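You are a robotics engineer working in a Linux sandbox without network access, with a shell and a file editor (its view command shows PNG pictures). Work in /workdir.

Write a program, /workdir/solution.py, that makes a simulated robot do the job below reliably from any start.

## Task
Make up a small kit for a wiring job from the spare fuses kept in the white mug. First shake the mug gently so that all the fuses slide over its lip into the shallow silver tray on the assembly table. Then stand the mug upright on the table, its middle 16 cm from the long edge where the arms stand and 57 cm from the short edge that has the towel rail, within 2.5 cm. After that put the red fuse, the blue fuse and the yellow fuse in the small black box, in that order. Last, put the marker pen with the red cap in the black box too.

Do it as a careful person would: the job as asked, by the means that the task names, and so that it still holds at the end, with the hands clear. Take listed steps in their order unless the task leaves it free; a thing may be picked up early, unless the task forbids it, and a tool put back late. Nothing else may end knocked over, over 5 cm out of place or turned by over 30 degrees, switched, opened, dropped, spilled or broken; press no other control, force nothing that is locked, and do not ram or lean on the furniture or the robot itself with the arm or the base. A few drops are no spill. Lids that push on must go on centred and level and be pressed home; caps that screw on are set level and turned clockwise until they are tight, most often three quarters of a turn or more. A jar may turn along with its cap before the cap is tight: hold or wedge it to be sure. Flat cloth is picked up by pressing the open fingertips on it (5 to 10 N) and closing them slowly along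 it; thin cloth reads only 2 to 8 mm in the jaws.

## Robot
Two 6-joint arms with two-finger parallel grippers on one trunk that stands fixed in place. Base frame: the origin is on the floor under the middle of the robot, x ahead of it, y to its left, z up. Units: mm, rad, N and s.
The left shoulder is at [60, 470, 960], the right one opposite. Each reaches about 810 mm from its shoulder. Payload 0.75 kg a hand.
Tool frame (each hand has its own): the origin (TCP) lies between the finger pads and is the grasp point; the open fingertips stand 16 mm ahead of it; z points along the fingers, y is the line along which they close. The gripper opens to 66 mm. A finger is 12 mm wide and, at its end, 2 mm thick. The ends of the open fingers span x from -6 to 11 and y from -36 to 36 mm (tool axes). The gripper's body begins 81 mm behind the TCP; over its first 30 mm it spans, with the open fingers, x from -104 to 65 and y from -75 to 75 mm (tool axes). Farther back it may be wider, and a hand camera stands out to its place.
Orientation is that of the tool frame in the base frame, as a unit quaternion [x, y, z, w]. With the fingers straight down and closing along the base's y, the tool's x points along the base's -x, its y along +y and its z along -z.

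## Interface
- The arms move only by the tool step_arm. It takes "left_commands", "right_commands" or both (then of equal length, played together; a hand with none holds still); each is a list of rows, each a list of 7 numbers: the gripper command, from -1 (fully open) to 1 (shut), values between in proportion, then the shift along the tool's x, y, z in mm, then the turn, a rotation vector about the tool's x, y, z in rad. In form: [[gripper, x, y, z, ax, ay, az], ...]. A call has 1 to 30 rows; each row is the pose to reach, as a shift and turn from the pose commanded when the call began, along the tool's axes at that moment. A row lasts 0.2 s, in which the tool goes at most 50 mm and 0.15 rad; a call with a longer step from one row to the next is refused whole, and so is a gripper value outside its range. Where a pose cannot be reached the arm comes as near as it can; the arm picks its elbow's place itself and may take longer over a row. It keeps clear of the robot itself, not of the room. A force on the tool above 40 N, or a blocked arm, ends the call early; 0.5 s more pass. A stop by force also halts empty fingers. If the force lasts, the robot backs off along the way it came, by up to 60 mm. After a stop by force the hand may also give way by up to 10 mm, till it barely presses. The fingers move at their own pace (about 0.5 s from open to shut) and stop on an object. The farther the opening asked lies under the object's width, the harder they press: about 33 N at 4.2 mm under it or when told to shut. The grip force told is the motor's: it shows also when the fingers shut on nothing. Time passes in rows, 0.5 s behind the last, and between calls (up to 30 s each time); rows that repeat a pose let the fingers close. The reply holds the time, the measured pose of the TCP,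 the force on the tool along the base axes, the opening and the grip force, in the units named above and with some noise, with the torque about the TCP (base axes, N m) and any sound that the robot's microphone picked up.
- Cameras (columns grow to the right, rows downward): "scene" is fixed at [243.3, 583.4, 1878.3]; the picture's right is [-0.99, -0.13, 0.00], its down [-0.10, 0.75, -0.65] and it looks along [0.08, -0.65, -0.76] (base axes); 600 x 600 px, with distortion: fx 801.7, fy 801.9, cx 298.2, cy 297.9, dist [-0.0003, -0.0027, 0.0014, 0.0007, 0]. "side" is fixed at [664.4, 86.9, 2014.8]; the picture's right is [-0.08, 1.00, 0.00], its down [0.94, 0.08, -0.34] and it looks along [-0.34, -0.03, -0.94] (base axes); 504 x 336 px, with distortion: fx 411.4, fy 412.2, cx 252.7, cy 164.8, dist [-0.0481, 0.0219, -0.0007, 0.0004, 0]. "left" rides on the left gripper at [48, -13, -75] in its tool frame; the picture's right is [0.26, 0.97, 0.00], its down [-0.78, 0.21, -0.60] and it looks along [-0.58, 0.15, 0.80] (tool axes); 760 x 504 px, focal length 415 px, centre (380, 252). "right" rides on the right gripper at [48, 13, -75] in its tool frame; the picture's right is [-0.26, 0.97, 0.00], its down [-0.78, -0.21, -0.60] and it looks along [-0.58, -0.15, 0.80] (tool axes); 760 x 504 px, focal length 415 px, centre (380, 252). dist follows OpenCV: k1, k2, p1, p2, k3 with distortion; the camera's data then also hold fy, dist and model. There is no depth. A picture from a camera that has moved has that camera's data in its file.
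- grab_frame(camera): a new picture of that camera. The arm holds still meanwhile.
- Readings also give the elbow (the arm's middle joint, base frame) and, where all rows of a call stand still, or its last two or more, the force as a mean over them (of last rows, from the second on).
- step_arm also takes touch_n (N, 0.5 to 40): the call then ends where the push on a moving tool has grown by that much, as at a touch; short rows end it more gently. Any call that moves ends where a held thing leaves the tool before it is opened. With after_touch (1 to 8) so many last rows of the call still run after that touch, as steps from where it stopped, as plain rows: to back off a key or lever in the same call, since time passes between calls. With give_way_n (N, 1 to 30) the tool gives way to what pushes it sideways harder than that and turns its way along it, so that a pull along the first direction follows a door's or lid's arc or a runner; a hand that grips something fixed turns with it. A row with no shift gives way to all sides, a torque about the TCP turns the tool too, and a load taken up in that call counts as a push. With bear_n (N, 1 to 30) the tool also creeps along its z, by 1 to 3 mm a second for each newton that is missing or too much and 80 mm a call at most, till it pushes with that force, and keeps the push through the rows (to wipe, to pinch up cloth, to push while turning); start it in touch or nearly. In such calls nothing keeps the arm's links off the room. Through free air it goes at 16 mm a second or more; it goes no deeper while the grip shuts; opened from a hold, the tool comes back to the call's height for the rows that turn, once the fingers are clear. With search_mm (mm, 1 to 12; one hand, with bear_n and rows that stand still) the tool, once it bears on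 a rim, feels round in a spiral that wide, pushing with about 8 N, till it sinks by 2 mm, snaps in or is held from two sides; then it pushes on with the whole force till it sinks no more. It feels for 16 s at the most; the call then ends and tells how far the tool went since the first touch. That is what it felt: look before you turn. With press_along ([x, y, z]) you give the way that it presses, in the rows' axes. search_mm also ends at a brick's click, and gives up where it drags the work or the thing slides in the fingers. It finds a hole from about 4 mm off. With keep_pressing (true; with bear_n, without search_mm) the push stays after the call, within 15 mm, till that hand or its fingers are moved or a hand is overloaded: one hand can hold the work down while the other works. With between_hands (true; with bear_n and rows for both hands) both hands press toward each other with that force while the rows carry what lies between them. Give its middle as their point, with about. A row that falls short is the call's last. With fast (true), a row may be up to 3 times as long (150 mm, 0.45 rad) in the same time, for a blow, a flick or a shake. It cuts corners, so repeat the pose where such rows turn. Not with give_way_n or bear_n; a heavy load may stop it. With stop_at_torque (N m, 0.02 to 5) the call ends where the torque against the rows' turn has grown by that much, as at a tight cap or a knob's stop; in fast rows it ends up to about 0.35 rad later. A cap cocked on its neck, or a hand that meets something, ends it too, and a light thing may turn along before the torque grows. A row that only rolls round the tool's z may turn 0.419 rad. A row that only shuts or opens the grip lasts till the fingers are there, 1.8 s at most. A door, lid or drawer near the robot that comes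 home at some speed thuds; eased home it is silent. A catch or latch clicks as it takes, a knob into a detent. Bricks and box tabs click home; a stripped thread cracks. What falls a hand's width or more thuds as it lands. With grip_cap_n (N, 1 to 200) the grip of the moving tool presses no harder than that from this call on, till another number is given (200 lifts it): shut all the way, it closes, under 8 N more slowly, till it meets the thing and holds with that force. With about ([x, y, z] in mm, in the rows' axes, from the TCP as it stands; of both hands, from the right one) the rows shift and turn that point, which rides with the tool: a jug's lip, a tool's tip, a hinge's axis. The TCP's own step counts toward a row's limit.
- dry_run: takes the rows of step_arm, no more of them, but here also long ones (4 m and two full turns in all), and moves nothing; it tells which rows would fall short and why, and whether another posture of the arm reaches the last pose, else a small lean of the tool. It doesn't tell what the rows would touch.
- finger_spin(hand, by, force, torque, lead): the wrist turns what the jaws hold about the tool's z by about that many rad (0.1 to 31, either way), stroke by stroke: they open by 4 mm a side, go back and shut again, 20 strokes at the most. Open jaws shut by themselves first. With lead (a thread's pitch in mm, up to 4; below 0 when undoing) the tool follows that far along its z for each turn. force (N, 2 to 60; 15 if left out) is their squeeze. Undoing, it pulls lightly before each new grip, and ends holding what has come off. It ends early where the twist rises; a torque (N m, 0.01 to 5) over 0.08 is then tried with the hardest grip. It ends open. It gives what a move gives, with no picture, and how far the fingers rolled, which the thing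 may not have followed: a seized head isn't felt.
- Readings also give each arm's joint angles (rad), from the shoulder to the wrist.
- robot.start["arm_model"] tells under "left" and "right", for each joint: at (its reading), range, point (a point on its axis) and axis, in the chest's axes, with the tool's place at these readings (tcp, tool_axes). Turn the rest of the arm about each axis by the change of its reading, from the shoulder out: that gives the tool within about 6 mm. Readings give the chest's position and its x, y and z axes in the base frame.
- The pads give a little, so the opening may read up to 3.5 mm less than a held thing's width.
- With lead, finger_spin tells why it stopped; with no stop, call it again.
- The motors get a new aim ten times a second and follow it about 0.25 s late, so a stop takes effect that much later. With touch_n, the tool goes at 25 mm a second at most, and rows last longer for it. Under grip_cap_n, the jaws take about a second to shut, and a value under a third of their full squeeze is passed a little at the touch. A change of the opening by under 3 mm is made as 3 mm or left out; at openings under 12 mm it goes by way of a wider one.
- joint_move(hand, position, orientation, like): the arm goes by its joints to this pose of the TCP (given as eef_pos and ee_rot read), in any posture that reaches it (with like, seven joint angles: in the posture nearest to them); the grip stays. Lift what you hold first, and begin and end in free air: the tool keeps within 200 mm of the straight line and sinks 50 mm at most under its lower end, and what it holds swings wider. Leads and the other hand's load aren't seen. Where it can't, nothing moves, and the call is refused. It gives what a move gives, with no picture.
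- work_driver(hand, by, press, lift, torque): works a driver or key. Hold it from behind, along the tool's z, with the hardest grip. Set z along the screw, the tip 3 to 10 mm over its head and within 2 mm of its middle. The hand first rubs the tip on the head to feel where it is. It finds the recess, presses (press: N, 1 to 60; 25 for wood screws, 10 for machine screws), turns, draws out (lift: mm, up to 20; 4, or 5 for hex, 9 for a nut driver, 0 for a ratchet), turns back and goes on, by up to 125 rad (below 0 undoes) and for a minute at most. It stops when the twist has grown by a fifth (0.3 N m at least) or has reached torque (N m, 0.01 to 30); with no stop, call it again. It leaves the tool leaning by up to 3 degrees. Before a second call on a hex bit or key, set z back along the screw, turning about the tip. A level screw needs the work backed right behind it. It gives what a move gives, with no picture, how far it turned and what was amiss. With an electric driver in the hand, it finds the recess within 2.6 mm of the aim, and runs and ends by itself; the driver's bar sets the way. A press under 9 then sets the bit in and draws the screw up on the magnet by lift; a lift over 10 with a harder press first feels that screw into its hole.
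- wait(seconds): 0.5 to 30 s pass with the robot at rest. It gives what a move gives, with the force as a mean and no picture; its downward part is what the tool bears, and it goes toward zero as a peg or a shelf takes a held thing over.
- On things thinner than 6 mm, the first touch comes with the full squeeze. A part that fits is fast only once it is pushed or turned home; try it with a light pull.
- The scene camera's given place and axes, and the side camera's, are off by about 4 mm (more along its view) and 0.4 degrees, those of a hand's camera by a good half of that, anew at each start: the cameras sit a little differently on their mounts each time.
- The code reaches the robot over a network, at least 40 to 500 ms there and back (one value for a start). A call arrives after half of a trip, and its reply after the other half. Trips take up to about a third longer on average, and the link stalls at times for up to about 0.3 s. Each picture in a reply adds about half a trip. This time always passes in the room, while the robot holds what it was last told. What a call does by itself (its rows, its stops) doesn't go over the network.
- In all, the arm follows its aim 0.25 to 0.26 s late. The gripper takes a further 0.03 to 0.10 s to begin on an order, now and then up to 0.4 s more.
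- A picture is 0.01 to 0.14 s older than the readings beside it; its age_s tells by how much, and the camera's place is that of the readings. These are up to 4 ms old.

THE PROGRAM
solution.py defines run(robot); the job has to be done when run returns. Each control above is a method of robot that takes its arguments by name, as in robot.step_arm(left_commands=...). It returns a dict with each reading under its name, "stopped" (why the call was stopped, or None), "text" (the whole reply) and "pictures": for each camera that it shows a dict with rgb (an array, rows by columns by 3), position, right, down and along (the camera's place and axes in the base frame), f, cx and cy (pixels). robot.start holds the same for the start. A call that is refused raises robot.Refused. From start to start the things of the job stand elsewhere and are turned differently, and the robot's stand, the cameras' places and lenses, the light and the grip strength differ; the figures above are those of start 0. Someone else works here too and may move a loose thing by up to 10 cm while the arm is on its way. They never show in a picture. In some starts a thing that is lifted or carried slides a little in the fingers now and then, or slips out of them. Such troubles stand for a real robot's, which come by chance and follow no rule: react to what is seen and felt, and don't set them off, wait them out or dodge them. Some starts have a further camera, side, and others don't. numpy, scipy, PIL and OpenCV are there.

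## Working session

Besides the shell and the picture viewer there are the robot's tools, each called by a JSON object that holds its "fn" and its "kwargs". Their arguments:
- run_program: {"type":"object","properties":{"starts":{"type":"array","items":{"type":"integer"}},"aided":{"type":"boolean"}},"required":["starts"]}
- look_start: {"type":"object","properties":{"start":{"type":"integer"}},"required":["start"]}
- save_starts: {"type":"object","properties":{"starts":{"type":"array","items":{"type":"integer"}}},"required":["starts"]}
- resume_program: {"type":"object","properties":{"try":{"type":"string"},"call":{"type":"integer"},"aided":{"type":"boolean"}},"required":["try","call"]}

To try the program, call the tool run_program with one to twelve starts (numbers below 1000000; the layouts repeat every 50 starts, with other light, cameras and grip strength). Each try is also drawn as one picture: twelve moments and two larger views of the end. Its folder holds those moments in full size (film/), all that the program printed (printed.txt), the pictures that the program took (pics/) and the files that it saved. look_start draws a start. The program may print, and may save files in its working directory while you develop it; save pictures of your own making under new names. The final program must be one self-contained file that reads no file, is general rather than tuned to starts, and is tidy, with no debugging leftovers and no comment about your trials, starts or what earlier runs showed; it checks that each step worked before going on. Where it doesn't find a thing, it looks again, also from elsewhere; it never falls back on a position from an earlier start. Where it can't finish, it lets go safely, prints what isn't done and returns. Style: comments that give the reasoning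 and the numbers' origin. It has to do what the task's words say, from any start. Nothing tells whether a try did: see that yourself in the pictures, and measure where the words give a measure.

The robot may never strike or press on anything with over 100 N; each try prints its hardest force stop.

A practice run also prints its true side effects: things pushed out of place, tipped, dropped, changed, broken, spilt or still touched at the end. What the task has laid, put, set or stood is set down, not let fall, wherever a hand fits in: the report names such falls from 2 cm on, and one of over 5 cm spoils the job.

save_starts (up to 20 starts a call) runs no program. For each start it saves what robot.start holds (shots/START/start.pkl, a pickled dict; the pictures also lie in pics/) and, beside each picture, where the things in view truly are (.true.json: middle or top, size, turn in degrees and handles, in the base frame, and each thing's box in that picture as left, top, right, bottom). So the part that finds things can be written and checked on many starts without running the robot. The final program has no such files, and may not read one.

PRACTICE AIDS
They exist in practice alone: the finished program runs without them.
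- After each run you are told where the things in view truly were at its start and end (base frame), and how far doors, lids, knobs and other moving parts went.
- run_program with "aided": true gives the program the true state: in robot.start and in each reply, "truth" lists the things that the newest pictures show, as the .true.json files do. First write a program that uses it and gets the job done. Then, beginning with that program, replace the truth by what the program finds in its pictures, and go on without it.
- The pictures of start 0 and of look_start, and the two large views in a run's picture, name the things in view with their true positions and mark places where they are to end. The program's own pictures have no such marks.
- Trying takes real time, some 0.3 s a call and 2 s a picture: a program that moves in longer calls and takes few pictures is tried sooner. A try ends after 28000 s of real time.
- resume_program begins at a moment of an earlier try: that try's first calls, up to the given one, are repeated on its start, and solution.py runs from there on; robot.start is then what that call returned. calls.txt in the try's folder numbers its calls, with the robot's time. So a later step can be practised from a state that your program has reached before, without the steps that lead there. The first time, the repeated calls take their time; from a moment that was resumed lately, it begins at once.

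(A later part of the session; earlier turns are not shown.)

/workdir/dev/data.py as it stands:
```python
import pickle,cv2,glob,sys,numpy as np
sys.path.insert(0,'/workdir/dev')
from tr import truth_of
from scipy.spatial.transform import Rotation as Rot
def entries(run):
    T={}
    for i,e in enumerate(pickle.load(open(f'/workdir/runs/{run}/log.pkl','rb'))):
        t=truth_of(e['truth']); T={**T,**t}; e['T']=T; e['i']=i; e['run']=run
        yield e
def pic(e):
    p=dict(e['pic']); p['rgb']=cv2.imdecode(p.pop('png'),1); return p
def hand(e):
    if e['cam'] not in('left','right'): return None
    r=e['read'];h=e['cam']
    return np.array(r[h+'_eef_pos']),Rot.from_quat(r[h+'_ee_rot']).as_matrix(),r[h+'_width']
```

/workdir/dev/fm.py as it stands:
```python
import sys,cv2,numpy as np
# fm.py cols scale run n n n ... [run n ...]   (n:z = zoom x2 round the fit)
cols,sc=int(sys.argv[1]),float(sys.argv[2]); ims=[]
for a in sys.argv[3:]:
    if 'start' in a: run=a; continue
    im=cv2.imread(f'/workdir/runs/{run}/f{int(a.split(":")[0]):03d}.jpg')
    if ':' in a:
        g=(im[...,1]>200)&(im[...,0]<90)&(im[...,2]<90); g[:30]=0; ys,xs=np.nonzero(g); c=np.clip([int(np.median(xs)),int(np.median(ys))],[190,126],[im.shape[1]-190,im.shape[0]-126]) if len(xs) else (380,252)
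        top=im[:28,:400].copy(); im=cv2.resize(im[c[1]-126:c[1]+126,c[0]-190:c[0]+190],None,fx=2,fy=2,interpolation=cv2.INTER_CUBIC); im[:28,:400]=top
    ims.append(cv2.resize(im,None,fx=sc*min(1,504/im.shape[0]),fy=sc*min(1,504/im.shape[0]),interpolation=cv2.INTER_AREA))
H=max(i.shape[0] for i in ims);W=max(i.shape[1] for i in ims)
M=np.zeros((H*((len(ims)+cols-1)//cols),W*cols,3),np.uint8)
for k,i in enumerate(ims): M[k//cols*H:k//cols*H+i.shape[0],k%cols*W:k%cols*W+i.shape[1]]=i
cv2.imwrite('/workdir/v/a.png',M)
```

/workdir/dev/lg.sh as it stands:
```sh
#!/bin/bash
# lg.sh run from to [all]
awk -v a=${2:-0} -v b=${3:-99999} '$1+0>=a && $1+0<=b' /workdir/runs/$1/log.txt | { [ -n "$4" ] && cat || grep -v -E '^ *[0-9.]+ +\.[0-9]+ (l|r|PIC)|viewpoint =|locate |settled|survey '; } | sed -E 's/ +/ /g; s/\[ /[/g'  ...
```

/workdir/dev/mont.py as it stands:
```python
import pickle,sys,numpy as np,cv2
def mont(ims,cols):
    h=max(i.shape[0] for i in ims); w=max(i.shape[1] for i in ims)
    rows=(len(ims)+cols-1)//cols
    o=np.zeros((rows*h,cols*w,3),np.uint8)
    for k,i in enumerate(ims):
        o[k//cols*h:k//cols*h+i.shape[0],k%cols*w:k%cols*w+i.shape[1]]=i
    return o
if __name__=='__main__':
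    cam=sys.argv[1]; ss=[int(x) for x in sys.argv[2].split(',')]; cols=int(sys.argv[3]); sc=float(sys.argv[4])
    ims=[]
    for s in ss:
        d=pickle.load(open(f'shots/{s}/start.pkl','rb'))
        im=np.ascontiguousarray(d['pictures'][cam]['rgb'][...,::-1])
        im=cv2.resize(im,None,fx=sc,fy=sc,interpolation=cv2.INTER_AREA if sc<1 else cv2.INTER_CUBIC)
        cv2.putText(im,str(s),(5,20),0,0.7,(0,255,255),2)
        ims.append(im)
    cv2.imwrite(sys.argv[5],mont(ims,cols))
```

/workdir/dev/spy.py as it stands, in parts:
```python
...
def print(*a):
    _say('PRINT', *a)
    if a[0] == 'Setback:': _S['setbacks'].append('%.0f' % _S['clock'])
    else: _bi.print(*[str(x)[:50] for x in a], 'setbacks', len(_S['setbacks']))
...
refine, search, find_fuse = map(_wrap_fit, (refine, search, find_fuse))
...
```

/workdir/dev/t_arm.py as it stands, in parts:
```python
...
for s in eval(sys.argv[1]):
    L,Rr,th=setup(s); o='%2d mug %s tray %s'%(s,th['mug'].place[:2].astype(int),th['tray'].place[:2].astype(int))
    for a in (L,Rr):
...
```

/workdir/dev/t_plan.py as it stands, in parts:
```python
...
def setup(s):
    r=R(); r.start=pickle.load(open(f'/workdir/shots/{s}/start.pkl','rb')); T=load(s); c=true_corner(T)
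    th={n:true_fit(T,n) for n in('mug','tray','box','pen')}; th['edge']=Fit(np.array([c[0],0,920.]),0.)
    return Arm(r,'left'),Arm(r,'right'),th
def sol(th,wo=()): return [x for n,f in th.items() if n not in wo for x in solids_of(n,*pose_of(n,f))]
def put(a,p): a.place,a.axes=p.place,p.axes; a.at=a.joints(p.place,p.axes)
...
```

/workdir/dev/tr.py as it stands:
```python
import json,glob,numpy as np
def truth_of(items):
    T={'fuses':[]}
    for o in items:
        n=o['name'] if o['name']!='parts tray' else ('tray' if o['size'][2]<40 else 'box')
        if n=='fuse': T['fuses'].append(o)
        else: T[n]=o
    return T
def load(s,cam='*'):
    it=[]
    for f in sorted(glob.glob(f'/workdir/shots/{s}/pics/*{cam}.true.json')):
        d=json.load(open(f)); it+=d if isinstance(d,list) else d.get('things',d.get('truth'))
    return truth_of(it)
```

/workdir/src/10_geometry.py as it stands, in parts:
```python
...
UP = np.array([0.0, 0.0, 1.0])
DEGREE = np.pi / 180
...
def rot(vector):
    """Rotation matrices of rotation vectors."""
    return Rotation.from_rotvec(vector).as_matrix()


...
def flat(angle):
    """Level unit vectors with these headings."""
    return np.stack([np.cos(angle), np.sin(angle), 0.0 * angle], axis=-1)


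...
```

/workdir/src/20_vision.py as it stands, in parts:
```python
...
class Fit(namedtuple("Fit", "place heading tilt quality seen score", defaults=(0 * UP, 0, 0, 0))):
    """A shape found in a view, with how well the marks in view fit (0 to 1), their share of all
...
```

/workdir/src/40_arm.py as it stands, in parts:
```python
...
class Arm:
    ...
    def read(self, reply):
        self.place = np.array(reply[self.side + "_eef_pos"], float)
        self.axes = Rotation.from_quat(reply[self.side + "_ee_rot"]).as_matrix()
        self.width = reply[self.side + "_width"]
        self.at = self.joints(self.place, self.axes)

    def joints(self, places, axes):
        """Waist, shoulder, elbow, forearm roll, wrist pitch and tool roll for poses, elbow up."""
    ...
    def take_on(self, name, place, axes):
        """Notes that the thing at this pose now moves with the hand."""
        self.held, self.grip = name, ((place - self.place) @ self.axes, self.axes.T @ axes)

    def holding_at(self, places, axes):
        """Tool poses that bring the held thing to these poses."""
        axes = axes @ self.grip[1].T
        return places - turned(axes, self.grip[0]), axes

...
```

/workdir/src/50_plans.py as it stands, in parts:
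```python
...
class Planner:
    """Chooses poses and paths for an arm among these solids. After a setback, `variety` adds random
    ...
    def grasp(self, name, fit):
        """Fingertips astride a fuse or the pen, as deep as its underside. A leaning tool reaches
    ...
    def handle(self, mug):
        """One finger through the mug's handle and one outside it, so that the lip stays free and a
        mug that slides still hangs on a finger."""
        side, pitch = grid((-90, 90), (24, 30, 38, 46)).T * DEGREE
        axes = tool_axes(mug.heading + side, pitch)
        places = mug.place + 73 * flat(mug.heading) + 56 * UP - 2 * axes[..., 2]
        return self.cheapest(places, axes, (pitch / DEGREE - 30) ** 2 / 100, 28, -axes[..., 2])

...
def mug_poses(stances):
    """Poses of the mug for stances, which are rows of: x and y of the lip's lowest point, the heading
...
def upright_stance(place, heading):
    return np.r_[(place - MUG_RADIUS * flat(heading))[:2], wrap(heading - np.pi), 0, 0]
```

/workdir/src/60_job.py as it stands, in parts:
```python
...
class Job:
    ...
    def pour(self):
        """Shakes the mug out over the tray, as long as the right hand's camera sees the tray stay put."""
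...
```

```bash
cd /workdir/dev && export OMP_NUM_THREADS=1 OPENBLAS_NUM_THREADS=1; cat t_plan.py | head -30; cat > t_arm2.py <<'E'
from t_plan import *
import lib
def strain2(joints):
    _, shoulder, elbow, roll, wrist, spin = np.moveaxis(joints, -1, 0)
    cost = 0
    for angle, easy, hard in ((elbow, 1.15, 0.6), (elbow, 2.2, 2.6), (shoulder, -0.4, -0.8), (shoulder, 1.15, 1.3),
                              (abs(roll), 1.6, 2.7), (wrist, 0.6, 0.3), (wrist, 2.0, 2.16), (abs(spin), 2.2, 2.95)):
        share = np.maximum((angle - easy) / (hard - easy), 0)
        cost = cost + 3 * np.minimum(share, 1) ** 2 + 100 * (share > 1) * share
    return cost
lib.strain=strain2
for s in eval(sys.argv[1]):
    L,Rr,th=setup(s); o='%2d mug %s tray %s'%(s,th['mug'].place[:2].astype(int),th['tray'].place[:2].astype(int))
    for a in (L,Rr):
        p=Planner(a,sol(th,['mug'])).handle(th['mug']); put(a,p); a.width=10; o+=' | %s h %.0f e%.2f'%(a.side[0],p.cost,a.at[2])
        m=th['mug']; D=rot(np.cross(UP,-flat(m.heading))*8*DEGREE); a.take_on('mug',p.place+D@(m.place-p.place),D@m.axes)
        st,c=Planner(a,sol(th,['mug'])).pour(upright_stance(m.place,m.heading),th['tray']); J=a.joints(*a.holding_at(*mug_poses(st)))
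        o+=' p %.0f w %.0f e%.2f'%(c,np.degrees(st[0,2]),J[:,2].min())
    print(o,flush=True)
E
python t_arm2.py "range(0,25)" > /tmp/a.txt & python t_arm2.py "range(25,50)" > /tmp/b.txt; wait; cat /tmp/a.txt /tmp/b.txt
```

```text
from lib import *
class R: pass
def setup(s):
    r=R(); r.start=pickle.load(open(f'/workdir/shots/{s}/start.pkl','rb')); T=load(s); c=true_corner(T)
    th={n:true_fit(T,n) for n in('mug','tray','box','pen')}; th['edge']=Fit(np.array([c[0],0,920.]),0.)
    return Arm(r,'left'),Arm(r,'right'),th
def sol(th,wo=()): return [x for n,f in th.items() if n not in wo for x in solids_of(n,*pose_of(n,f))]
def put(a,p): a.place,a.axes=p.place,p.axes; a.at=a.joints(p.place,p.axes)
def hp(p): z=p.axes[:,2]; return '%.1f h%4.0f p%3.0f'%(p.cost,np.degrees(heading_of(z)),np.degrees(np.arcsin(-z[2])))
def slant(a,p): return np.degrees(np.arccos(-(p.axes@(np.array([0,-.2,.98])@a.eye_axes))[2]))
if __name__=='__main__':
  for s in eval(sys.argv[1]):
    t0=time.time(); L,Rr,th=setup(s); o='%2d'%s
    for a,n,d,sl in((L,'mug',260,43),(Rr,'tray',350,45),(Rr,'tray',260,10),(Rr,'box',260,0),(Rr,'pen',250,20)):
        p=Planner(a,sol(th)).viewpoint(th[n].place,d,sl*DEGREE); o+=' %s %.1f/%2.0f'%(n[0],p.cost,slant(a,p))
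    p=Planner(L,sol(th,['mug'])).handle(th['mug']); o+=' | handle '+hp(p); put(L,p); L.width=10
    m=th['mug']; D=rot(np.cross(UP,-flat(m.heading))*12*DEGREE); L.take_on('mug',p.place+D@(m.place-p.place),D@m.axes)
    st,c=Planner(L,sol(th,['mug'])).pour(upright_stance(m.place,m.heading),th['tray']); o+=' | pour %.1f way %4.0f spin %3.0f rel %3.0f'%(c,*np.degrees(st[0,2:4]),np.degrees(wrap(st[0,2]-th['tray'].heading,np.pi)))
    p=Planner(Rr,sol(th)).grasp('pen',th['pen']); o+=' | pen '+hp(p); put(Rr,p); Rr.width=16; Rr.take_on('pen',*pose_of('pen',th['pen']))
    p=Planner(Rr,sol(th,['pen'])).drop('box',th['box'],th['box'].place); o+=' drop '+hp(p)
    print(o,'%.1fs'%(time.time()-t0),flush=True)
 0 mug [481  80] tray [520 -98] | l h 0 e1.59 p 8 w 40 e0.67 | r h 0 e1.05 p 4 w -50 e1.46
 1 mug [431  29] tray [ 477 -122] | l h 0 e1.63 p 9 w 40 e0.79 | r h 0 e1.44 p 3 w -50 e1.65
 2 mug [431 130] tray [383  21] | l h 0 e1.87 p 1 w 10 e1.25 | r h 0 e1.00 p 1 w -10 e1.11
 3 mug [431 130] tray [441 -88] | l h 0 e1.87 p 4 w 30 e1.13 | r h 0 e1.00 p 4 w -30 e1.61
 4 mug [431 130] tray [462 -25] | l h 0 e1.87 p 5 w 40 e1.16 | r h 0 e1.00 p 3 w -40 e1.44
 5 mug [481 130] tray [470 -75] | l h 0 e1.69 p 5 w 40 e0.94 | r h 1 e0.86 p 3 w -30 e1.36
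 6 mug [431 130] tray [440 -55] | l h 0 e1.87 p 3 w 30 e1.09 | r h 0 e1.00 p 2 w -40 e1.46
 7 mug [481  80] tray [492 -68] | l h 0 e1.58 p 3 w 40 e0.95 | r h 0 e1.05 p 3 w -40 e1.24
 8 mug [431 130] tray [452  -1] | l h 0 e1.87 p 6 w 40 e1.30 | r h 0 e1.00 p 6 w -40 e1.36
 9 mug [381 180] tray [404 -40] | l h 0 e2.12 p 6 w 40 e1.29 | r h 1 e0.88 p 5 w -40 e1.66
10 mug [431 130] tray [452  -9] | l h 0 e1.87 p 4 w 40 e1.32 | r h 0 e1.00 p 4 w -40 e1.36
11 mug [431 230] tray [435  66] | l h 0 e2.00 p 2 w 40 e1.37 | r h 302 e0.18 p 506 w -10 e0.96
12 mug [381 180] tray [351  25] | l h 0 e2.12 p 2 w 20 e1.44 | r h 1 e0.88 p 4 w -10 e1.28
13 mug [431 180] tray [438 -34] | l h 0 e1.95 p 3 w 40 e1.13 | r h 2 e0.77 p 5 w -30 e1.36
14 mug [381 180] tray [417  34] | l h 0 e2.12 p 7 w 40 e1.67 | r h 1 e0.88 p 8 w -40 e1.43
15 mug [431 130] tray [444   4] | l h 0 e1.87 p 4 w 40 e1.37 | r h 0 e1.00 p 4 w -40 e1.35
16 mug [381 180] tray [380  10] | l h 0 e2.12 p 3 w 30 e1.42 | r h 1 e0.88 p 4 w -30 e1.37
17 mug [531 130] tray [558 -14] | l h 0 e1.48 p 5 w 50 e0.87 | r h 134 e0.54 p 199 w -40 e0.96
18 mug [481  80] tray [489 -84] | l h 0 e1.58 p 5 w 40 e0.80 | r h 0 e1.05 p 2 w -40 e1.36
19 mug [481  80] tray [479 -67] | l h 0 e1.58 p 4 w 40 e0.80 | r h 0 e1.05 p 3 w -30 e1.16
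20 mug [381 130] tray [430 -10] | l h 0 e2.03 p 8 w 40 e1.46 | r h 0 e1.17 p 8 w -40 e1.57
21 mug [431 130] tray [439 -65] | l h 0 e1.87 p 3 w 30 e1.05 | r h 0 e1.00 p 3 w -40 e1.49
22 mug [431 130] tray [449 -18] | l h 0 e1.87 p 3 w 50 e1.07 | r h 0 e1.00 p 5 w -40 e1.38
23 mug [481 130] tray [486 -21] | l h 0 e1.69 p 2 w 40 e1.19 | r h 1 e0.86 p 4 w -30 e1.19
24 mug [381 180] tray [413 -85] | l h 0 e2.11 p 6 w 40 e1.05 | r h 1 e0.88 p 6 w -50 e1.68
25 mug [481  80] tray [496 -81] | l h 0 e1.58 p 5 w 40 e0.97 | r h 0 e1.05 p 5 w -50 e1.48
26 mug [381 180] tray [389  13] | l h 0 e2.12 p 3 w 40 e1.51 | r h 1 e0.88 p 6 w -40 e1.30
27 mug [431 230] tray [467  59] | l h 0 e2.00 p 3 w 50 e1.44 | r h 296 e0.18 p 522 w -20 e1.01
28 mug [481 130] tray [507 -15] | l h 0 e1.69 p 4 w 40 e1.02 | r h 1 e0.77 p 5 w -40 e1.23
29 mug [431  80] tray [425 -65] | l h 0 e1.76 p 2 w 30 e1.00 | r h 0 e1.24 p 3 w -30 e1.40
30 mug [481 130] tray [496 -25] | l h 0 e1.69 p 5 w 40 e1.19 | r h 1 e0.77 p 7 w -50 e1.33
31 mug [481  80] tray [495 -46] | l h 0 e1.58 p 4 w 40 e0.96 | r h 0 e1.05 p 3 w -40 e1.31
32 mug [431 130] tray [ 418 -109] | l h 0 e1.87 p 3 w 30 e0.94 | r h 0 e1.00 p 2 w -30 e1.51
33 mug [431 130] tray [442 -69] | l h 0 e1.87 p 6 w 40 e1.12 | r h 0 e1.00 p 5 w -40 e1.59
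34 mug [581 180] tray [567  22] | l h 0 e1.33 p 4 w 50 e0.93 | r h 342 e0.00 p 608 w -60 e0.83
35 mug [431 230] tray [438 -18] | l h 0 e2.00 p 4 w 30 e1.34 | r h 294 e0.18 p 439 w -20 e1.41
36 mug [381 180] tray [395   5] | l h 0 e2.12 p 5 w 40 e1.55 | r h 1 e0.88 p 6 w -30 e1.57
37 mug [431 130] tray [447 -54] | l h 0 e1.87 p 4 w 40 e1.14 | r h 0 e1.00 p 5 w -50 e1.39
38 mug [481 180] tray [535   3] | l h 0 e1.77 p 6 w 50 e1.03 | r h 127 e0.47 p 226 w -40 e1.19
39 mug [431  80] tray [430 -90] | l h 0 e1.76 p 3 w 30 e0.95 | r h 0 e1.24 p 2 w -40 e1.45
40 mug [431 230] tray [474  60] | l h 0 e2.00 p 5 w 50 e1.53 | r h 292 e0.19 p 524 w -30 e1.13
41 mug [481 130] tray [501 -32] | l h 0 e1.69 p 3 w 40 e1.00 | r h 1 e0.86 p 4 w -40 e1.19
42 mug [481  80] tray [489 -76] | l h 0 e1.58 p 4 w 40 e0.91 | r h 0 e1.05 p 3 w -40 e1.39
43 mug [481 130] tray [512 -64] | l h 0 e1.69 p 5 w 40 e0.81 | r h 1 e0.86 p 4 w -40 e1.39
44 mug [381 180] tray [381 -13] | l h 0 e2.11 p 3 w 30 e1.36 | r h 1 e0.88 p 4 w -30 e1.42
45 mug [381 180] tray [415  17] | l h 0 e2.12 p 6 w 40 e1.62 | r h 1 e0.88 p 14 w -30 e1.51
46 mug [431 130] tray [460 -37] | l h 0 e1.87 p 6 w 30 e1.21 | r h 0 e1.00 p 4 w -40 e1.46
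47 mug [431  80] tray [411 -38] | l h 0 e1.76 p 1 w 30 e1.13 | r h 0 e1.24 p 1 w -30 e1.38
48 mug [431 130] tray [430 -13] | l h 0 e1.87 p 3 w 30 e1.27 | r h 0 e1.00 p 2 w -30 e1.41
49 mug [431  80] tray [445 -61] | l h 0 e1.76 p 5 w 30 e1.14 | r h 0 e1.24 p 3 w -40 e1.58
```

```bash
cd /workdir && W=190 dev/lg.sh 017_start7 270 415 | grep -v -E 'grasp =|fuses_in|search box|fingertip|box_up|recover|steer' | sed -E 's/ [0-9.]+s$//' | cut -c1-150; python dev/fm.py 3 0.55 017_start7 $(grep -E 'refine yellow' runs/017_start7/log.txt | sed -E 's/.*#([0-9]+).*/\1/' | head -6)
```

```text
 282.4 press = 4.3 | off [2.8 0.9 4.3]
 291.4 #49 find_fuse red fuse [391.4 -291.1 928.7] h 42 tilt [0.3 -1.7] q 0.97 seen 1.00 ERR [4.4 -3.6 0.6] yaw 1.6 ttilt 0
 291.4 #50 find_fuse blue fuse [416.8 -291.4 934.5] h 267 tilt [0.3 15.9] q 0.90 seen 1.00 ERR [4.6 -2.7 0.9] yaw 2.4 ttilt 164
 291.4 find_fuse yellow fuse None
 291.4 TRUE fuses [([383.0, -283.0, 928.0], -140.0, 0), ([418.0, -289.0, 932.0], -95.0, 164), ([536.0, -46.0, 928.0], -59.0, 0)]
 297.4 #52 find_fuse red fuse [385.5 -301.4 932. ] h 41 tilt [-3.4 3.2] q 0.98 seen 1.00 ERR [-1.4 -13.9 4. ] yaw 1.2 ttilt 0
 297.4 #53 find_fuse blue fuse [411.9 -301.6 934.2] h 266 tilt [6.8 18.4] q 0.90 seen 1.00 ERR [-0.5 -12.9 0.2] yaw 0.8 ttilt 164
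 297.4 find_fuse yellow fuse None
 297.4 TRUE fuses [([383.0, -283.0, 928.0], -140.0, 0), ([418.0, -289.0, 932.0], -95.0, 164), ([536.0, -46.0, 928.0], -59.0, 0)]
 297.4 fetch_fuse yellow fuse
 304.0 #54 search tray [499.9 -69.6 911.2] h 68 tilt [-5.1 -0.3] q 0.91 seen 0.76 ERR [5.9 -3.6 -8.8] yaw 1.6 ttilt 0
 304.0 find_fuse red fuse None
 304.0 find_fuse blue fuse None
 304.0 #55 find_fuse yellow fuse [549.4 -43.6 918.2] h 121 tilt [-4.5 3.5] q 0.94 seen 1.00 ERR [8.2 -0.7 -9.2] yaw 0.1 ttilt 0
 304.0 TRUE fuses [([383.0, -283.0, 928.0], -140.0, 0), ([418.0, -289.0, 932.0], -95.0, 164), ([536.0, -46.0, 928.0], -59.0, 0)]
 304.0 draw_out right yellow fuse Plan(1.5 at [545.6 -46.8 939. ] h 41 p 50 open 0) [-26.5 -14. -0. ]
 313.0 #56 refine yellow fuse [567.6 -41.3 920.2] h 118 tilt [-2.1 4.5] q 0.95 seen 0.09 ERR [26.3 2. -7.2] yaw -3.5 ttilt 0
 313.0 PRINT Setback: the yellow fuse isn't where it was
 322.7 #58 find_fuse red fuse [387.3 -290.9 930.5] h 42 tilt [3.3 5.1] q 0.97 seen 1.00 ERR [0.3 -3.4 3.1] yaw 2.0 ttilt 0
 322.7 #59 find_fuse blue fuse [413.2 -290.7 933.2] h 267 tilt [4. 17.5] q 0.90 seen 1.00 ERR [0.9 -2. -0.6] yaw 2.1 ttilt 164
 322.7 find_fuse yellow fuse None
 322.7 TRUE fuses [([383.0, -283.0, 928.0], -140.0, 0), ([418.0, -289.0, 932.0], -95.0, 164), ([536.0, -46.0, 928.0], -59.0, 0)]
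 322.7 fetch_fuse yellow fuse
 329.7 #60 search tray [497.3 -68.6 911.3] h 67 tilt [-5.6 -1.5] q 0.91 seen 0.79 ERR [3.3 -2.6 -8.7] yaw 1.4 ttilt 0
 329.7 find_fuse red fuse None
 329.7 find_fuse blue fuse None
 329.7 #61 find_fuse yellow fuse [546.2 -42.7 918.1] h 123 tilt [-1.7 2.5] q 0.94 seen 1.00 ERR [5.1 0. -9.6] yaw 1.8 ttilt 0
 329.7 TRUE fuses [([383.0, -283.0, 928.0], -140.0, 0), ([418.0, -289.0, 932.0], -95.0, 164), ([536.0, -46.0, 928.0], -59.0, 0)]
 329.7 take right yellow fuse Plan(10.5 at [536.5 -46. 931.6] h 19 p 50 open 37)
 338.1 #62 refine yellow fuse [546.4 -42.1 925.3] h 122 tilt [-2.5 3.9] q 0.96 seen 0.92 ERR [5.3 0.7 -2.2] yaw 1.2 ttilt 0
 341.0 #63 refine yellow fuse [546.1 -41.8 925.6] h 121 tilt [-1.3 2.3] q 0.95 seen 1.00 ERR [5. 1.1 -2.2] yaw 0.1 ttilt 0
 353.7 press = 9.4 | off [1.5 3.3 10.9]
 353.7 PRINT Setback: a finger landed beside the yellow fuse on something else
 364.2 MOVED tray [494.0, -66.0, 935.0] 66.0 -> [487.0, -71.0, 935.0] 64.0 0
 364.2 #65 find_fuse red fuse [396.1 -300.2 932.8] h 42 tilt [0.9 0.3] q 0.97 seen 1.00 ERR [9.1 -12.8 4.9] yaw 2.2 ttilt 0
 364.2 #66 find_fuse blue fuse [422.6 -300.2 936. ] h 267 tilt [0.5 21.4] q 0.95 seen 1.00 ERR [10.2 -11.4 1.8] yaw 2.1 ttilt 164
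 364.2 find_fuse yellow fuse None
 364.2 TRUE fuses [([383.0, -283.0, 928.0], -140.0, 0), ([418.0, -289.0, 932.0], -95.0, 164), ([527.0, -52.0, 928.0], -56.0, 0)]
 364.2 fetch_fuse yellow fuse
 371.0 #67 search tray [491.1 -73.6 908.5] h 67 tilt [-5. -1.2] q 0.92 seen 0.77 ERR [4.1 -2.6 -11.5] yaw 2.6 ttilt 0
 371.0 find_fuse red fuse None
 371.0 find_fuse blue fuse None
 371.0 #68 find_fuse yellow fuse [536.8 -48.1 916. ] h 126 tilt [-3.9 5. ] q 0.95 seen 1.00 ERR [5. 0.3 -11.3] yaw 2.3 ttilt 0
 371.0 TRUE fuses [([383.0, -283.0, 928.0], -140.0, 0), ([418.0, -289.0, 932.0], -95.0, 164), ([527.0, -52.0, 928.0], -56.0, 0)]
 371.0 draw_out right yellow fuse Plan(1.7 at [532.4 -50.3 936.8] h 26 p 50 open 0) [-26.2 -14.6 -0. ]
 380.3 #69 refine yellow fuse [552.8 -27.6 919.5] h 126 tilt [-3.4 7.4] q 0.69 seen 0.24 ERR [21. 20.9 -7.7] yaw 1.8 ttilt 0
 383.3 #70 refine yellow fuse [551.8 -29.9 920. ] h 127 tilt [-3.6 7.4] q 0.56 seen 0.44 ERR [20.1 18.6 -7.2] yaw 2.5 ttilt 0
 383.3 PRINT Setback: the yellow fuse isn't where it was
 394.0 #72 find_fuse red fuse [389.7 -293.3 929.7] h 41 tilt [1.2 0.6] q 0.98 seen 1.00 ERR [2.8 -5.7 1.8] yaw 0.8 ttilt 0
 394.0 #73 find_fuse blue fuse [415.1 -293.3 936.8] h 266 tilt [7.6 28.4] q 0.95 seen 1.00 ERR [2.4 -4.5 1.9] yaw 1.3 ttilt 164
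 394.0 find_fuse yellow fuse None
 394.0 TRUE fuses [([383.0, -283.0, 928.0], -140.0, 0), ([418.0, -289.0, 932.0], -95.0, 164), ([527.0, -52.0, 928.0], -56.0, 0)]
 394.0 fetch_fuse yellow fuse
 401.7 #74 search tray [489.8 -73.6 911.7] h 66 tilt [-5.6 -2. ] q 0.92 seen 0.80 ERR [2.8 -2.6 -8.3] yaw 2.0 ttilt 0
 401.7 find_fuse red fuse None
 401.7 find_fuse blue fuse None
 401.7 #75 find_fuse yellow fuse [536.9 -48.6 917.2] h 126 tilt [-2.9 6.8] q 0.94 seen 1.00 ERR [5.1 -0. -10. ] yaw 1.6 ttilt 0
 401.7 TRUE fuses [([383.0, -283.0, 928.0], -140.0, 0), ([418.0, -289.0, 932.0], -95.0, 164), ([527.0, -52.0, 928.0], -56.0, 0)]
 401.7 draw_out right yellow fuse Plan(1.7 at [533.2 -51.8 938. ] h 41 p 50 open 0) [-26.5 -14.1 -0. ]
 411.7 #76 refine yellow fuse [546.2 -26.3 920.3] h 125 tilt [-2.4 6.8] q 0.99 seen 0.12 ERR [14.4 22.3 -7. ] yaw 1.1 ttilt 0
 411.7 PRINT Setback: the yellow fuse isn't where it was
```

View /workdir/v/a.png

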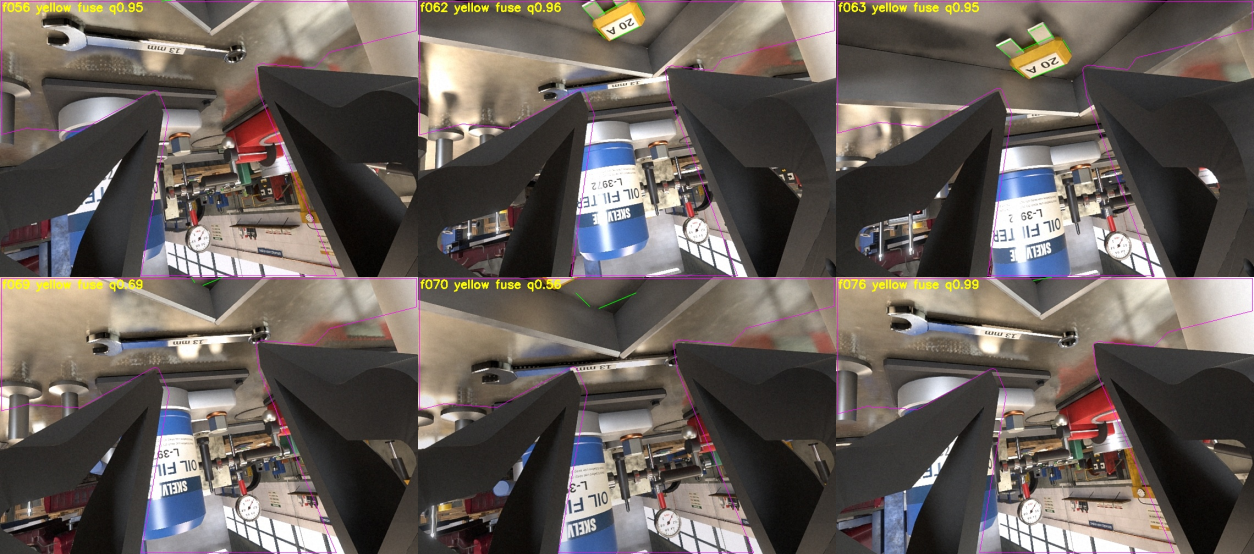

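```bash
cd /workdir && for r in 17 34 8; do echo == $r; W=190 dev/lg.sh 017_start$r 170 | grep -E ' take |draw_out|press =|Setback|MOVED| put ' | sed -E 's/ [0-9.]+s$//; s/PRINT Setback: //; s/Plan\(//; s/ at \[[^]]*\]//; s/ fuse//; s/a finger landed.*/LANDED/; s/the .* isn.t where.*/LOST/' | cut -c1-75 | tr '\n' ';' | cut -c1-2600; echo; done; python dev/fm.py 3 0.6 017_start17 $(grep -E 'find_fuse red' runs/017_start17/log.txt | grep '#' | sed -E 's/.*#([0-9]+).*/\1:z/' | sed -n '2p;9p') 017_start34 $(grep -E 'find_fuse (blue|yellow)' runs/017_start34/log.txt | grep '#' | sed -E 's/.*#([0-9]+).*/\1:z/' | sed -n '6p;22p') 017_start8 $(grep -E 'find_fuse blue' runs/017_start8/log.txt | grep '#' | sed -E 's/.*#([0-9]+).*/\1:z/' | sed -n '3p;12p')
```

```text
== 17
 183.1 take right red 38.4 h 20 p 48 open 40); 211.6 press = 27.3 | off [-6.8 -5.7 25.8]; 211.6 LANDED; 226.7 take right blue 3.5 h 76 p 42 open 24); 250.1 LOST; 267.3 draw_out right red 8.1 h 23 p 40 open 0) [-24.2 17.7 0. ]; 286.8 LOST; 304.1 draw_out right red 29.2 h 37 p 40 open 0) [-26.1 14.8 0. ]; 321.5 LOST; 336.7 draw_out right red 7.1 h 23 p 40 open 0) [-24.2 17.7 0. ]; 359.2 LOST; 375.9 draw_out right red 9.5 h 23 p 40 open 0) [-24.7 17. 0. ]; 393.6 LOST; 409.1 draw_out right red 28.4 h 37 p 40 open 0) [-25.6 15.6 0. ]; 425.7 LOST; 442.1 take right red 41.3 h 2 p 32 open 40); 476.4 press = 17.9 | off [-5.2 2.4 17.8]; 476.4 LANDED; 488.9 MOVED tray [558.0, -14.0, 935.0] 175.0 -> [544.0, -40.0, 935.0] 171.; 492.7 draw_out right red 6.6 h 21 p 50 open 0) [-25.1 16.5 0. ]; 507.9 LOST; 522.5 take right red 36.9 h -1 p 42 open 48); 559.1 press = 18.2 | off [-1.3 3.4 19.6]; 559.1 LANDED; 570.2 MOVED tray [544.0, -40.0, 935.0] 171.0 -> [529.0, -69.0, 935.0] 168.; 574.9 take right red 18.6 h -2 p 71 open 48);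 603.7 press = 10.2 | off [0.9 1.9 10.6]; 603.7 LANDED; 619.2 draw_out right red 43.1 h -269 p 70 open 0) [30. -0.7 -0. ]; 654.0 press = 8.7 | off [1.1 -0.1 8.7]; 665.9 MOVED tray [529.0, -69.0, 935.0] 168.0 -> [552.0, -70.0, 935.0] 169.; 665.9 MOVED pen [412.0, -21.0, 929.0] -71.0 -> [451.0, -9.0, 928.0] -81.0 ; 680.7 take left red 5.9 h -266 p 46 open 16); 704.0 press = 7.6 | off [3.2 -0.6 8.9]; 712.3 the fingers missed the red; 727.4 MOVED pen [451.0, -9.0, 928.0] -81.0 -> [454.0, -13.0, 928.0] -84.0 ; 731.7 take right red 43.9 h 83 p 70 open 24); 758.2 press = 25.9 | off [2.9 -3.1 25.8]; 758.2 LANDED; 768.0 PRINT Not done: put the red in the box; put the blue fuse in the box;

== 34
 183.7 take right red 3.3 h -154 p 38 open 45); 219.1 press = 5.2 | off [2.2 1.5 7.1]; 231.2 put right box; 263.2 press = 10.7 | off [1.9 2. 10.7]; 282.1 take right blue 14.6 h 25 p 40 open 40); 314.5 press = 8.2 | off [3.2 4.9 11.4]; 314.5 LANDED; 332.7 take right blue 27.4 h 26 p 40 open 40); 363.6 press = 8.1 | off [2.9 1.7 10.5]; 363.6 LANDED; 381.9 take right blue 19.1 h 21 p 40 open 40); 410.2 press = 12.5 | off [-0.5 1.8 13.9]; 410.2 LANDED; 427.7 take right blue 27.0 h 20 p 40 open 40); 455.5 press = 3.9 | off [3.7 1.1 6.1]; 463.5 put right box; 492.7 press = 10.3 | off [2.2 0.8 10.3]; 525.3 take left yellow 48.1 h -4 p 30 open 48); 536.4 LOST; 558.9 take right yellow 47.2 h 20 p 30 open 40); 578.6 press = 28.5 | off [-12.2 -2.9 25.7]; 578.6 LANDED; 597.5 take right yellow 47.1 h 22 p 30 open 40); 620.8 press = 26.8 | off [-9.8 -1.8 25.3]; 620.8 LANDED; 632.6 MOVED tray [565.0, 20.0, 935.0] -78.0 -> [552.0, 12.0, 935.0] -82.0 ; 640.2 take right yellow 38.3 h 81 p 30 open 37); 652.0 LOST; 670.8 take right yellow 41.0 h 81 p 30 open 37); 701.6 press = 8.8 | off [3.9 -0.6 10.2]; 701.6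 LANDED; 714.0 MOVED tray [552.0, 12.0, 935.0] -82.0 -> [554.0, 3.0, 935.0] -80.0 0; 722.1 take right yellow 42.3 h 83 p 30 open 37); 735.0 LOST; 761.7 take left yellow 41.9 h -9 p 60 open 48); 779.4 press = 29.8 | off [-2.7 0.8 30.1]; 779.4 LANDED; 807.6 draw_out left yellow 38.2 h -24 p 50 open 0) [6.1 -29.4 -0. ]; 836.3 press = 12.3 | off [0.7 -1.3 12.3]; 859.1 take right yellow 18.1 h 20 p 40 open 48); 889.4 press = 4.9 | off [1.2 1.2 6.1]; 901.6 put right box; 931.9 press = -4.2 | off [-0.6 0.4 -4.2]; 964.7 take right pen 0.7 h 79 p 60 open 34); 988.0 press = -1.5 | off [0.2 -2. -2.1]; 993.9 put right box;1025.6 press = 2.4 | off [-0.3 -0.6 2.4];1036.5 MOVED box [581.0, -203.0, 947.0] -83.0 -> [586.0, -198.0, 947.0] -85;

== 8
 180.1 take right red 8.5 h -112 p 70 open 48); 213.0 press = 6.4 | off [0.9 3.1 7. ]; 225.1 put right box; 231.5 MOVED tray [452.0, -1.0, 935.0] -17.0 -> [449.0, -7.0, 935.0] -21.0 ; 252.3 press = 0.0 | off [0.4 0.2 0. ]; 274.9 draw_out right blue 4.6 h 71 p 60 open 0) [20.9 -21.5 -0. ]; 289.2 LOST; 307.7 take right blue 0.1 h -185 p 54 open 24); 339.9 press = 2.7 | off [2.4 0. 3.2]; 342.6 the fingers missed the blue; 357.8 MOVED tray [449.0, -7.0, 935.0] -21.0 -> [450.0, 0.0, 935.0] -22.0 0; 364.0 draw_out right blue 2.6 h 71 p 50 open 0) [19.3 -23. -0. ]; 382.5 LOST; 403.5 draw_out right blue 1.5 h 71 p 50 open 0) [19.3 -23. -0. ]; 419.2 LOST; 437.2 draw_out right blue 3.7 h 71 p 50 open 0) [19.6 -22.7 -0. ]; 471.0 press = 18.2 | off [0.6 2.8 18.2]; 490.8 take right blue 20.8 h 65 p 60 open 45); 512.9 press = 29.3 | off [1.7 -4.7 29.4]; 512.9 LANDED; 532.8 take right blue 1.0 h 3 p 55 open 24); 550.8 LOST; 568.9 take right yellow 2.7 h 75 p 50 open 37); 596.1 press = 2.3 | off [0.4 -0.8 2.2]; 602.4 put right tray; 621.5 press = -0.3 | off [0.2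 -0.1 -0.3]; 639.9 take right yellow 1.4 h 64 p 60 open 45); 668.5 press = 2.4 | off [0.9 0.1 2.6]; 674.9 put right tray; 693.7 press = 0.6 | off [0.7 0.2 0.6]; 710.9 draw_out right blue 2.1 h 87 p 50 open 0) [19.7 -22.7 -0. ]; 723.2 LOST; 743.2 draw_out right blue 1.5 h 72 p 50 open 0) [18.6 -23.5 -0. ]; 757.1 LOST; 776.0 draw_out right blue 2.2 h 87 p 50 open 0) [18.7 -23.4 -0. ]; 791.1 LOST; 802.6 PRINT Not done: put the blue in the box; put the yellow fuse in the ;
```

View /workdir/v/a.png

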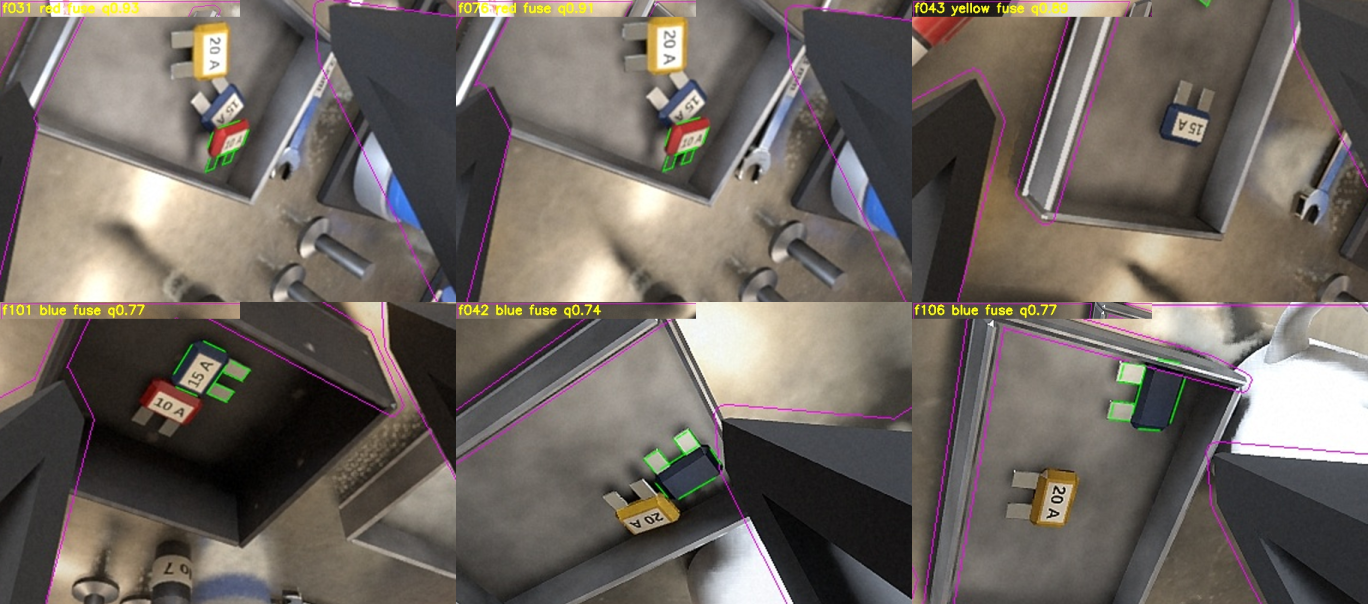

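```bash
cd /workdir/dev && export OMP_NUM_THREADS=1 OPENBLAS_NUM_THREADS=1; cat > t_map.py <<'E'
from t_plan import *
for s in eval(sys.argv[1]):
    L,Rr,th=setup(s); t=th['tray']; F=rot(t.heading*UP); out=[]
    S=sol(th)
    print('layout',s,'tray',t.place[:2],'h %.0f'%np.degrees(t.heading),'(rows: tray +y..-y; cols: tray -x..+x; digit pairs: of 6 headings, cost<8 right / either)',flush=True)
    for y in (28,14,0,-14,-28):
        row=''
        for x in (-50,-25,0,25,50):
            r=e=0
            for h in np.arange(6)*30*DEGREE:
                f=Fit(t.place+F@[x,y,8]-6*flat(h+np.pi/2),h)
                c=Planner(Rr,S).grasp('red fuse',f).cost
                r+=c<8; e+=c<8 or Planner(L,S).grasp('red fuse',f).cost<8
            row+=' %d/%d'%(r,e)
        print(row,flush=True)
E
python t_map.py "[17,0]" > /tmp/a.txt & python t_map.py "[34,38]" > /tmp/b.txt; wait; cat /tmp/a.txt /tmp/b.txt
cd ..; python - <<'E'
import re,glob,numpy as np
np.set_printoptions(precision=0,suppress=True)
for p in sorted(glob.glob('runs/017_start*/log.txt')):
    L=open(p).read().split('\n'); last=None; prev=[]
    for l in L:
        m=re.search(r'swing_mug \[(.*)\] 4',l)
        if m: last=np.array(m.group(1).split(),float)
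        if 'tray_stays' in l and last is not None:
            fs=np.array(eval(l.split('fuses')[1])); fs=fs[fs[:,2]<950] if len(fs) else fs
            new=[f for f in fs if not any(np.linalg.norm(f-q)<25 for q in prev)]
            d=np.array([np.cos(last[2]),np.sin(last[2])]); 
            for f in new: print(p[9:17],'tilt %.1f'%last[4],'along %.0f lat %.0f z %.0f'%((f[:2]-last[:2])@d,(f[:2]-last[:2])@[-d[1],d[0]],f[2]),end=' | ')
            prev=list(fs)
    print()
E
```

```text
layout 17 tray [558. -14.] h 175 (rows: tray +y..-y; cols: tray -x..+x; digit pairs: of 6 headings, cost<8 right / either)
 0/0 0/0 0/0 0/0 0/0
 0/0 0/0 1/3 4/4 1/1
 0/0 5/5 6/6 6/6 0/0
 0/0 4/4 6/6 6/6 0/0
 0/0 2/2 5/5 5/5 0/0
layout 0 tray [520. -98.] h -94 (rows: tray +y..-y; cols: tray -x..+x; digit pairs: of 6 headings, cost<8 right / either)
 6/6 6/6 6/6 6/6 2/2
 6/6 6/6 6/6 6/6 4/4
 6/6 6/6 6/6 6/6 4/4
 4/4 6/6 6/6 6/6 5/5
 1/1 5/5 5/5 6/6 1/1
layout 34 tray [567.  22.] h -76 (rows: tray +y..-y; cols: tray -x..+x; digit pairs: of 6 headings, cost<8 right / either)
 0/0 0/2 0/4 0/0 0/0
 0/0 0/4 0/4 1/3 0/2
 0/0 0/4 1/4 4/4 0/0
 0/0 0/3 0/1 4/4 0/0
 0/0 0/0 0/0 0/0 0/0
layout 38 tray [535.   3.] h -89 (rows: tray +y..-y; cols: tray -x..+x; digit pairs: of 6 headings, cost<8 right / either)
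 0/0 3/6 6/6 5/6 0/1
 1/1 5/6 6/6 6/6 0/1
 1/1 6/6 6/6 6/6 0/2
 0/0 1/5 3/5 5/6 1/1
 0/0 0/1 0/0 2/2 0/0

start1/l tilt 1.7 along 46 lat -6 z 929 | start1/l tilt 1.9 along 9 lat 1 z 944 | start1/l tilt 1.9 along 35 lat -4 z 928 | 
start17/ tilt 2.0 along 53 lat -68 z 935 | start17/ tilt 2.0 along 53 lat -9 z 932 | start17/ tilt 2.1 along 34 lat -9 z 928 | 
start34/ tilt 1.9 along 16 lat -61 z 928 | start34/ tilt 1.9 along 33 lat 2 z 928 | start34/ tilt 2.0 along 43 lat 15 z 944 | 
start4/l tilt 2.0 along 16 lat -14 z 938 | start4/l tilt 2.0 along 37 lat 41 z 948 | 
start5/l tilt 2.0 along 69 lat 39 z 928 | start5/l tilt 2.0 along 20 lat 34 z 928 | start5/l tilt 2.0 along 54 lat 7 z 928 | 
start7/l tilt 1.9 along 43 lat -9 z 939 | start7/l tilt 1.9 along 50 lat -16 z 928 | start7/l tilt 2.0 along 22 lat 13 z 928 | 
start8/l tilt 1.9 along 31 lat 43 z 939 | start8/l tilt 2.0 along 5 lat -23 z 928 | start8/l tilt 2.0 along 31 lat 60 z 932 | 
```

```bash
cd /workdir && cat dev/t_hand.py | head -30; sed -n 1,40p dev/data.py; ls runs/004_start3 runs/017_start4 | head -30; ls runs/017_start4/film
```

```text
from lib import *
runs=sys.argv[1].split(','); name=sys.argv[2]; tags=sys.argv[3].split(','); ims=[]
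for run in runs:
    cnt={}
    for e in entries(run):
        if e['tag'] not in tags or e['cam']=='scene': continue
        cnt[e['tag']]=cnt.get(e['tag'],0)+1
        if cnt[e['tag']]>int(sys.argv[4]): continue
        v=view_of(e); tp=true_pose(e['T'],name); t=time.time()
        F=search(v,SHAPES[name],tp[:2]+grid(np.arange(-30,31,5),np.arange(-30,31,5)),tp[3]+np.radians([-8,-4,0,4,8]),3)
        p,s,seen=F[0]
        print(run[4:],e['tag'],'err',levelled(v,p)-tp[:3],'yaw %.1f'%np.degrees(wrap(p[3]-tp[3])),'tilt',np.degrees(p[4:]),'s',' '.join('%.2f'%f[1] for f in F),'seen %.2f'%seen,'%.1fs'%(time.time()-t))
        ims.append(draw(v,SHAPES[name],p))
sel=eval(sys.argv[5]) if len(sys.argv)>5 else range(min(6,len(ims)))
cv2.imwrite('../v/a.png',mont([ims[i] for i in sel],2))
import pickle,cv2,glob,sys,numpy as np
sys.path.insert(0,'/workdir/dev')
from tr import truth_of
from scipy.spatial.transform import Rotation as Rot
def entries(run):
    T={}
    for i,e in enumerate(pickle.load(open(f'/workdir/runs/{run}/log.pkl','rb'))):
        t=truth_of(e['truth']); T={**T,**t}; e['T']=T; e['i']=i; e['run']=run
        yield e
def pic(e):
    p=dict(e['pic']); p['rgb']=cv2.imdecode(p.pop('png'),1); return p
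def hand(e):
    if e['cam'] not in('left','right'): return None
    r=e['read'];h=e['cam']
    return np.array(r[h+'_eef_pos']),Rot.from_quat(r[h+'_ee_rot']).as_matrix(),r[h+'_width']
runs/004_start3:
pics

runs/017_start4:
calls.txt
f001.jpg
f002.jpg
f003.jpg
f004.jpg
f005.jpg
f006.jpg
f007.jpg
f008.jpg
f009.jpg
f010.jpg
f011.jpg
f012.jpg
f013.jpg
f014.jpg
f015.jpg
f016.jpg
f017.jpg
f018.jpg
f019.jpg
f020.jpg
f021.jpg
f022.jpg
f023.jpg
f024.jpg
f025.jpg
00_0s.png
01_19s.png
02_45s.png
03_94s.png
04_121s.png
05_169s.png
06_211s.png
07_290s.png
08_361s.png
09_498s.png
10_587s.png
11_649s.png
```

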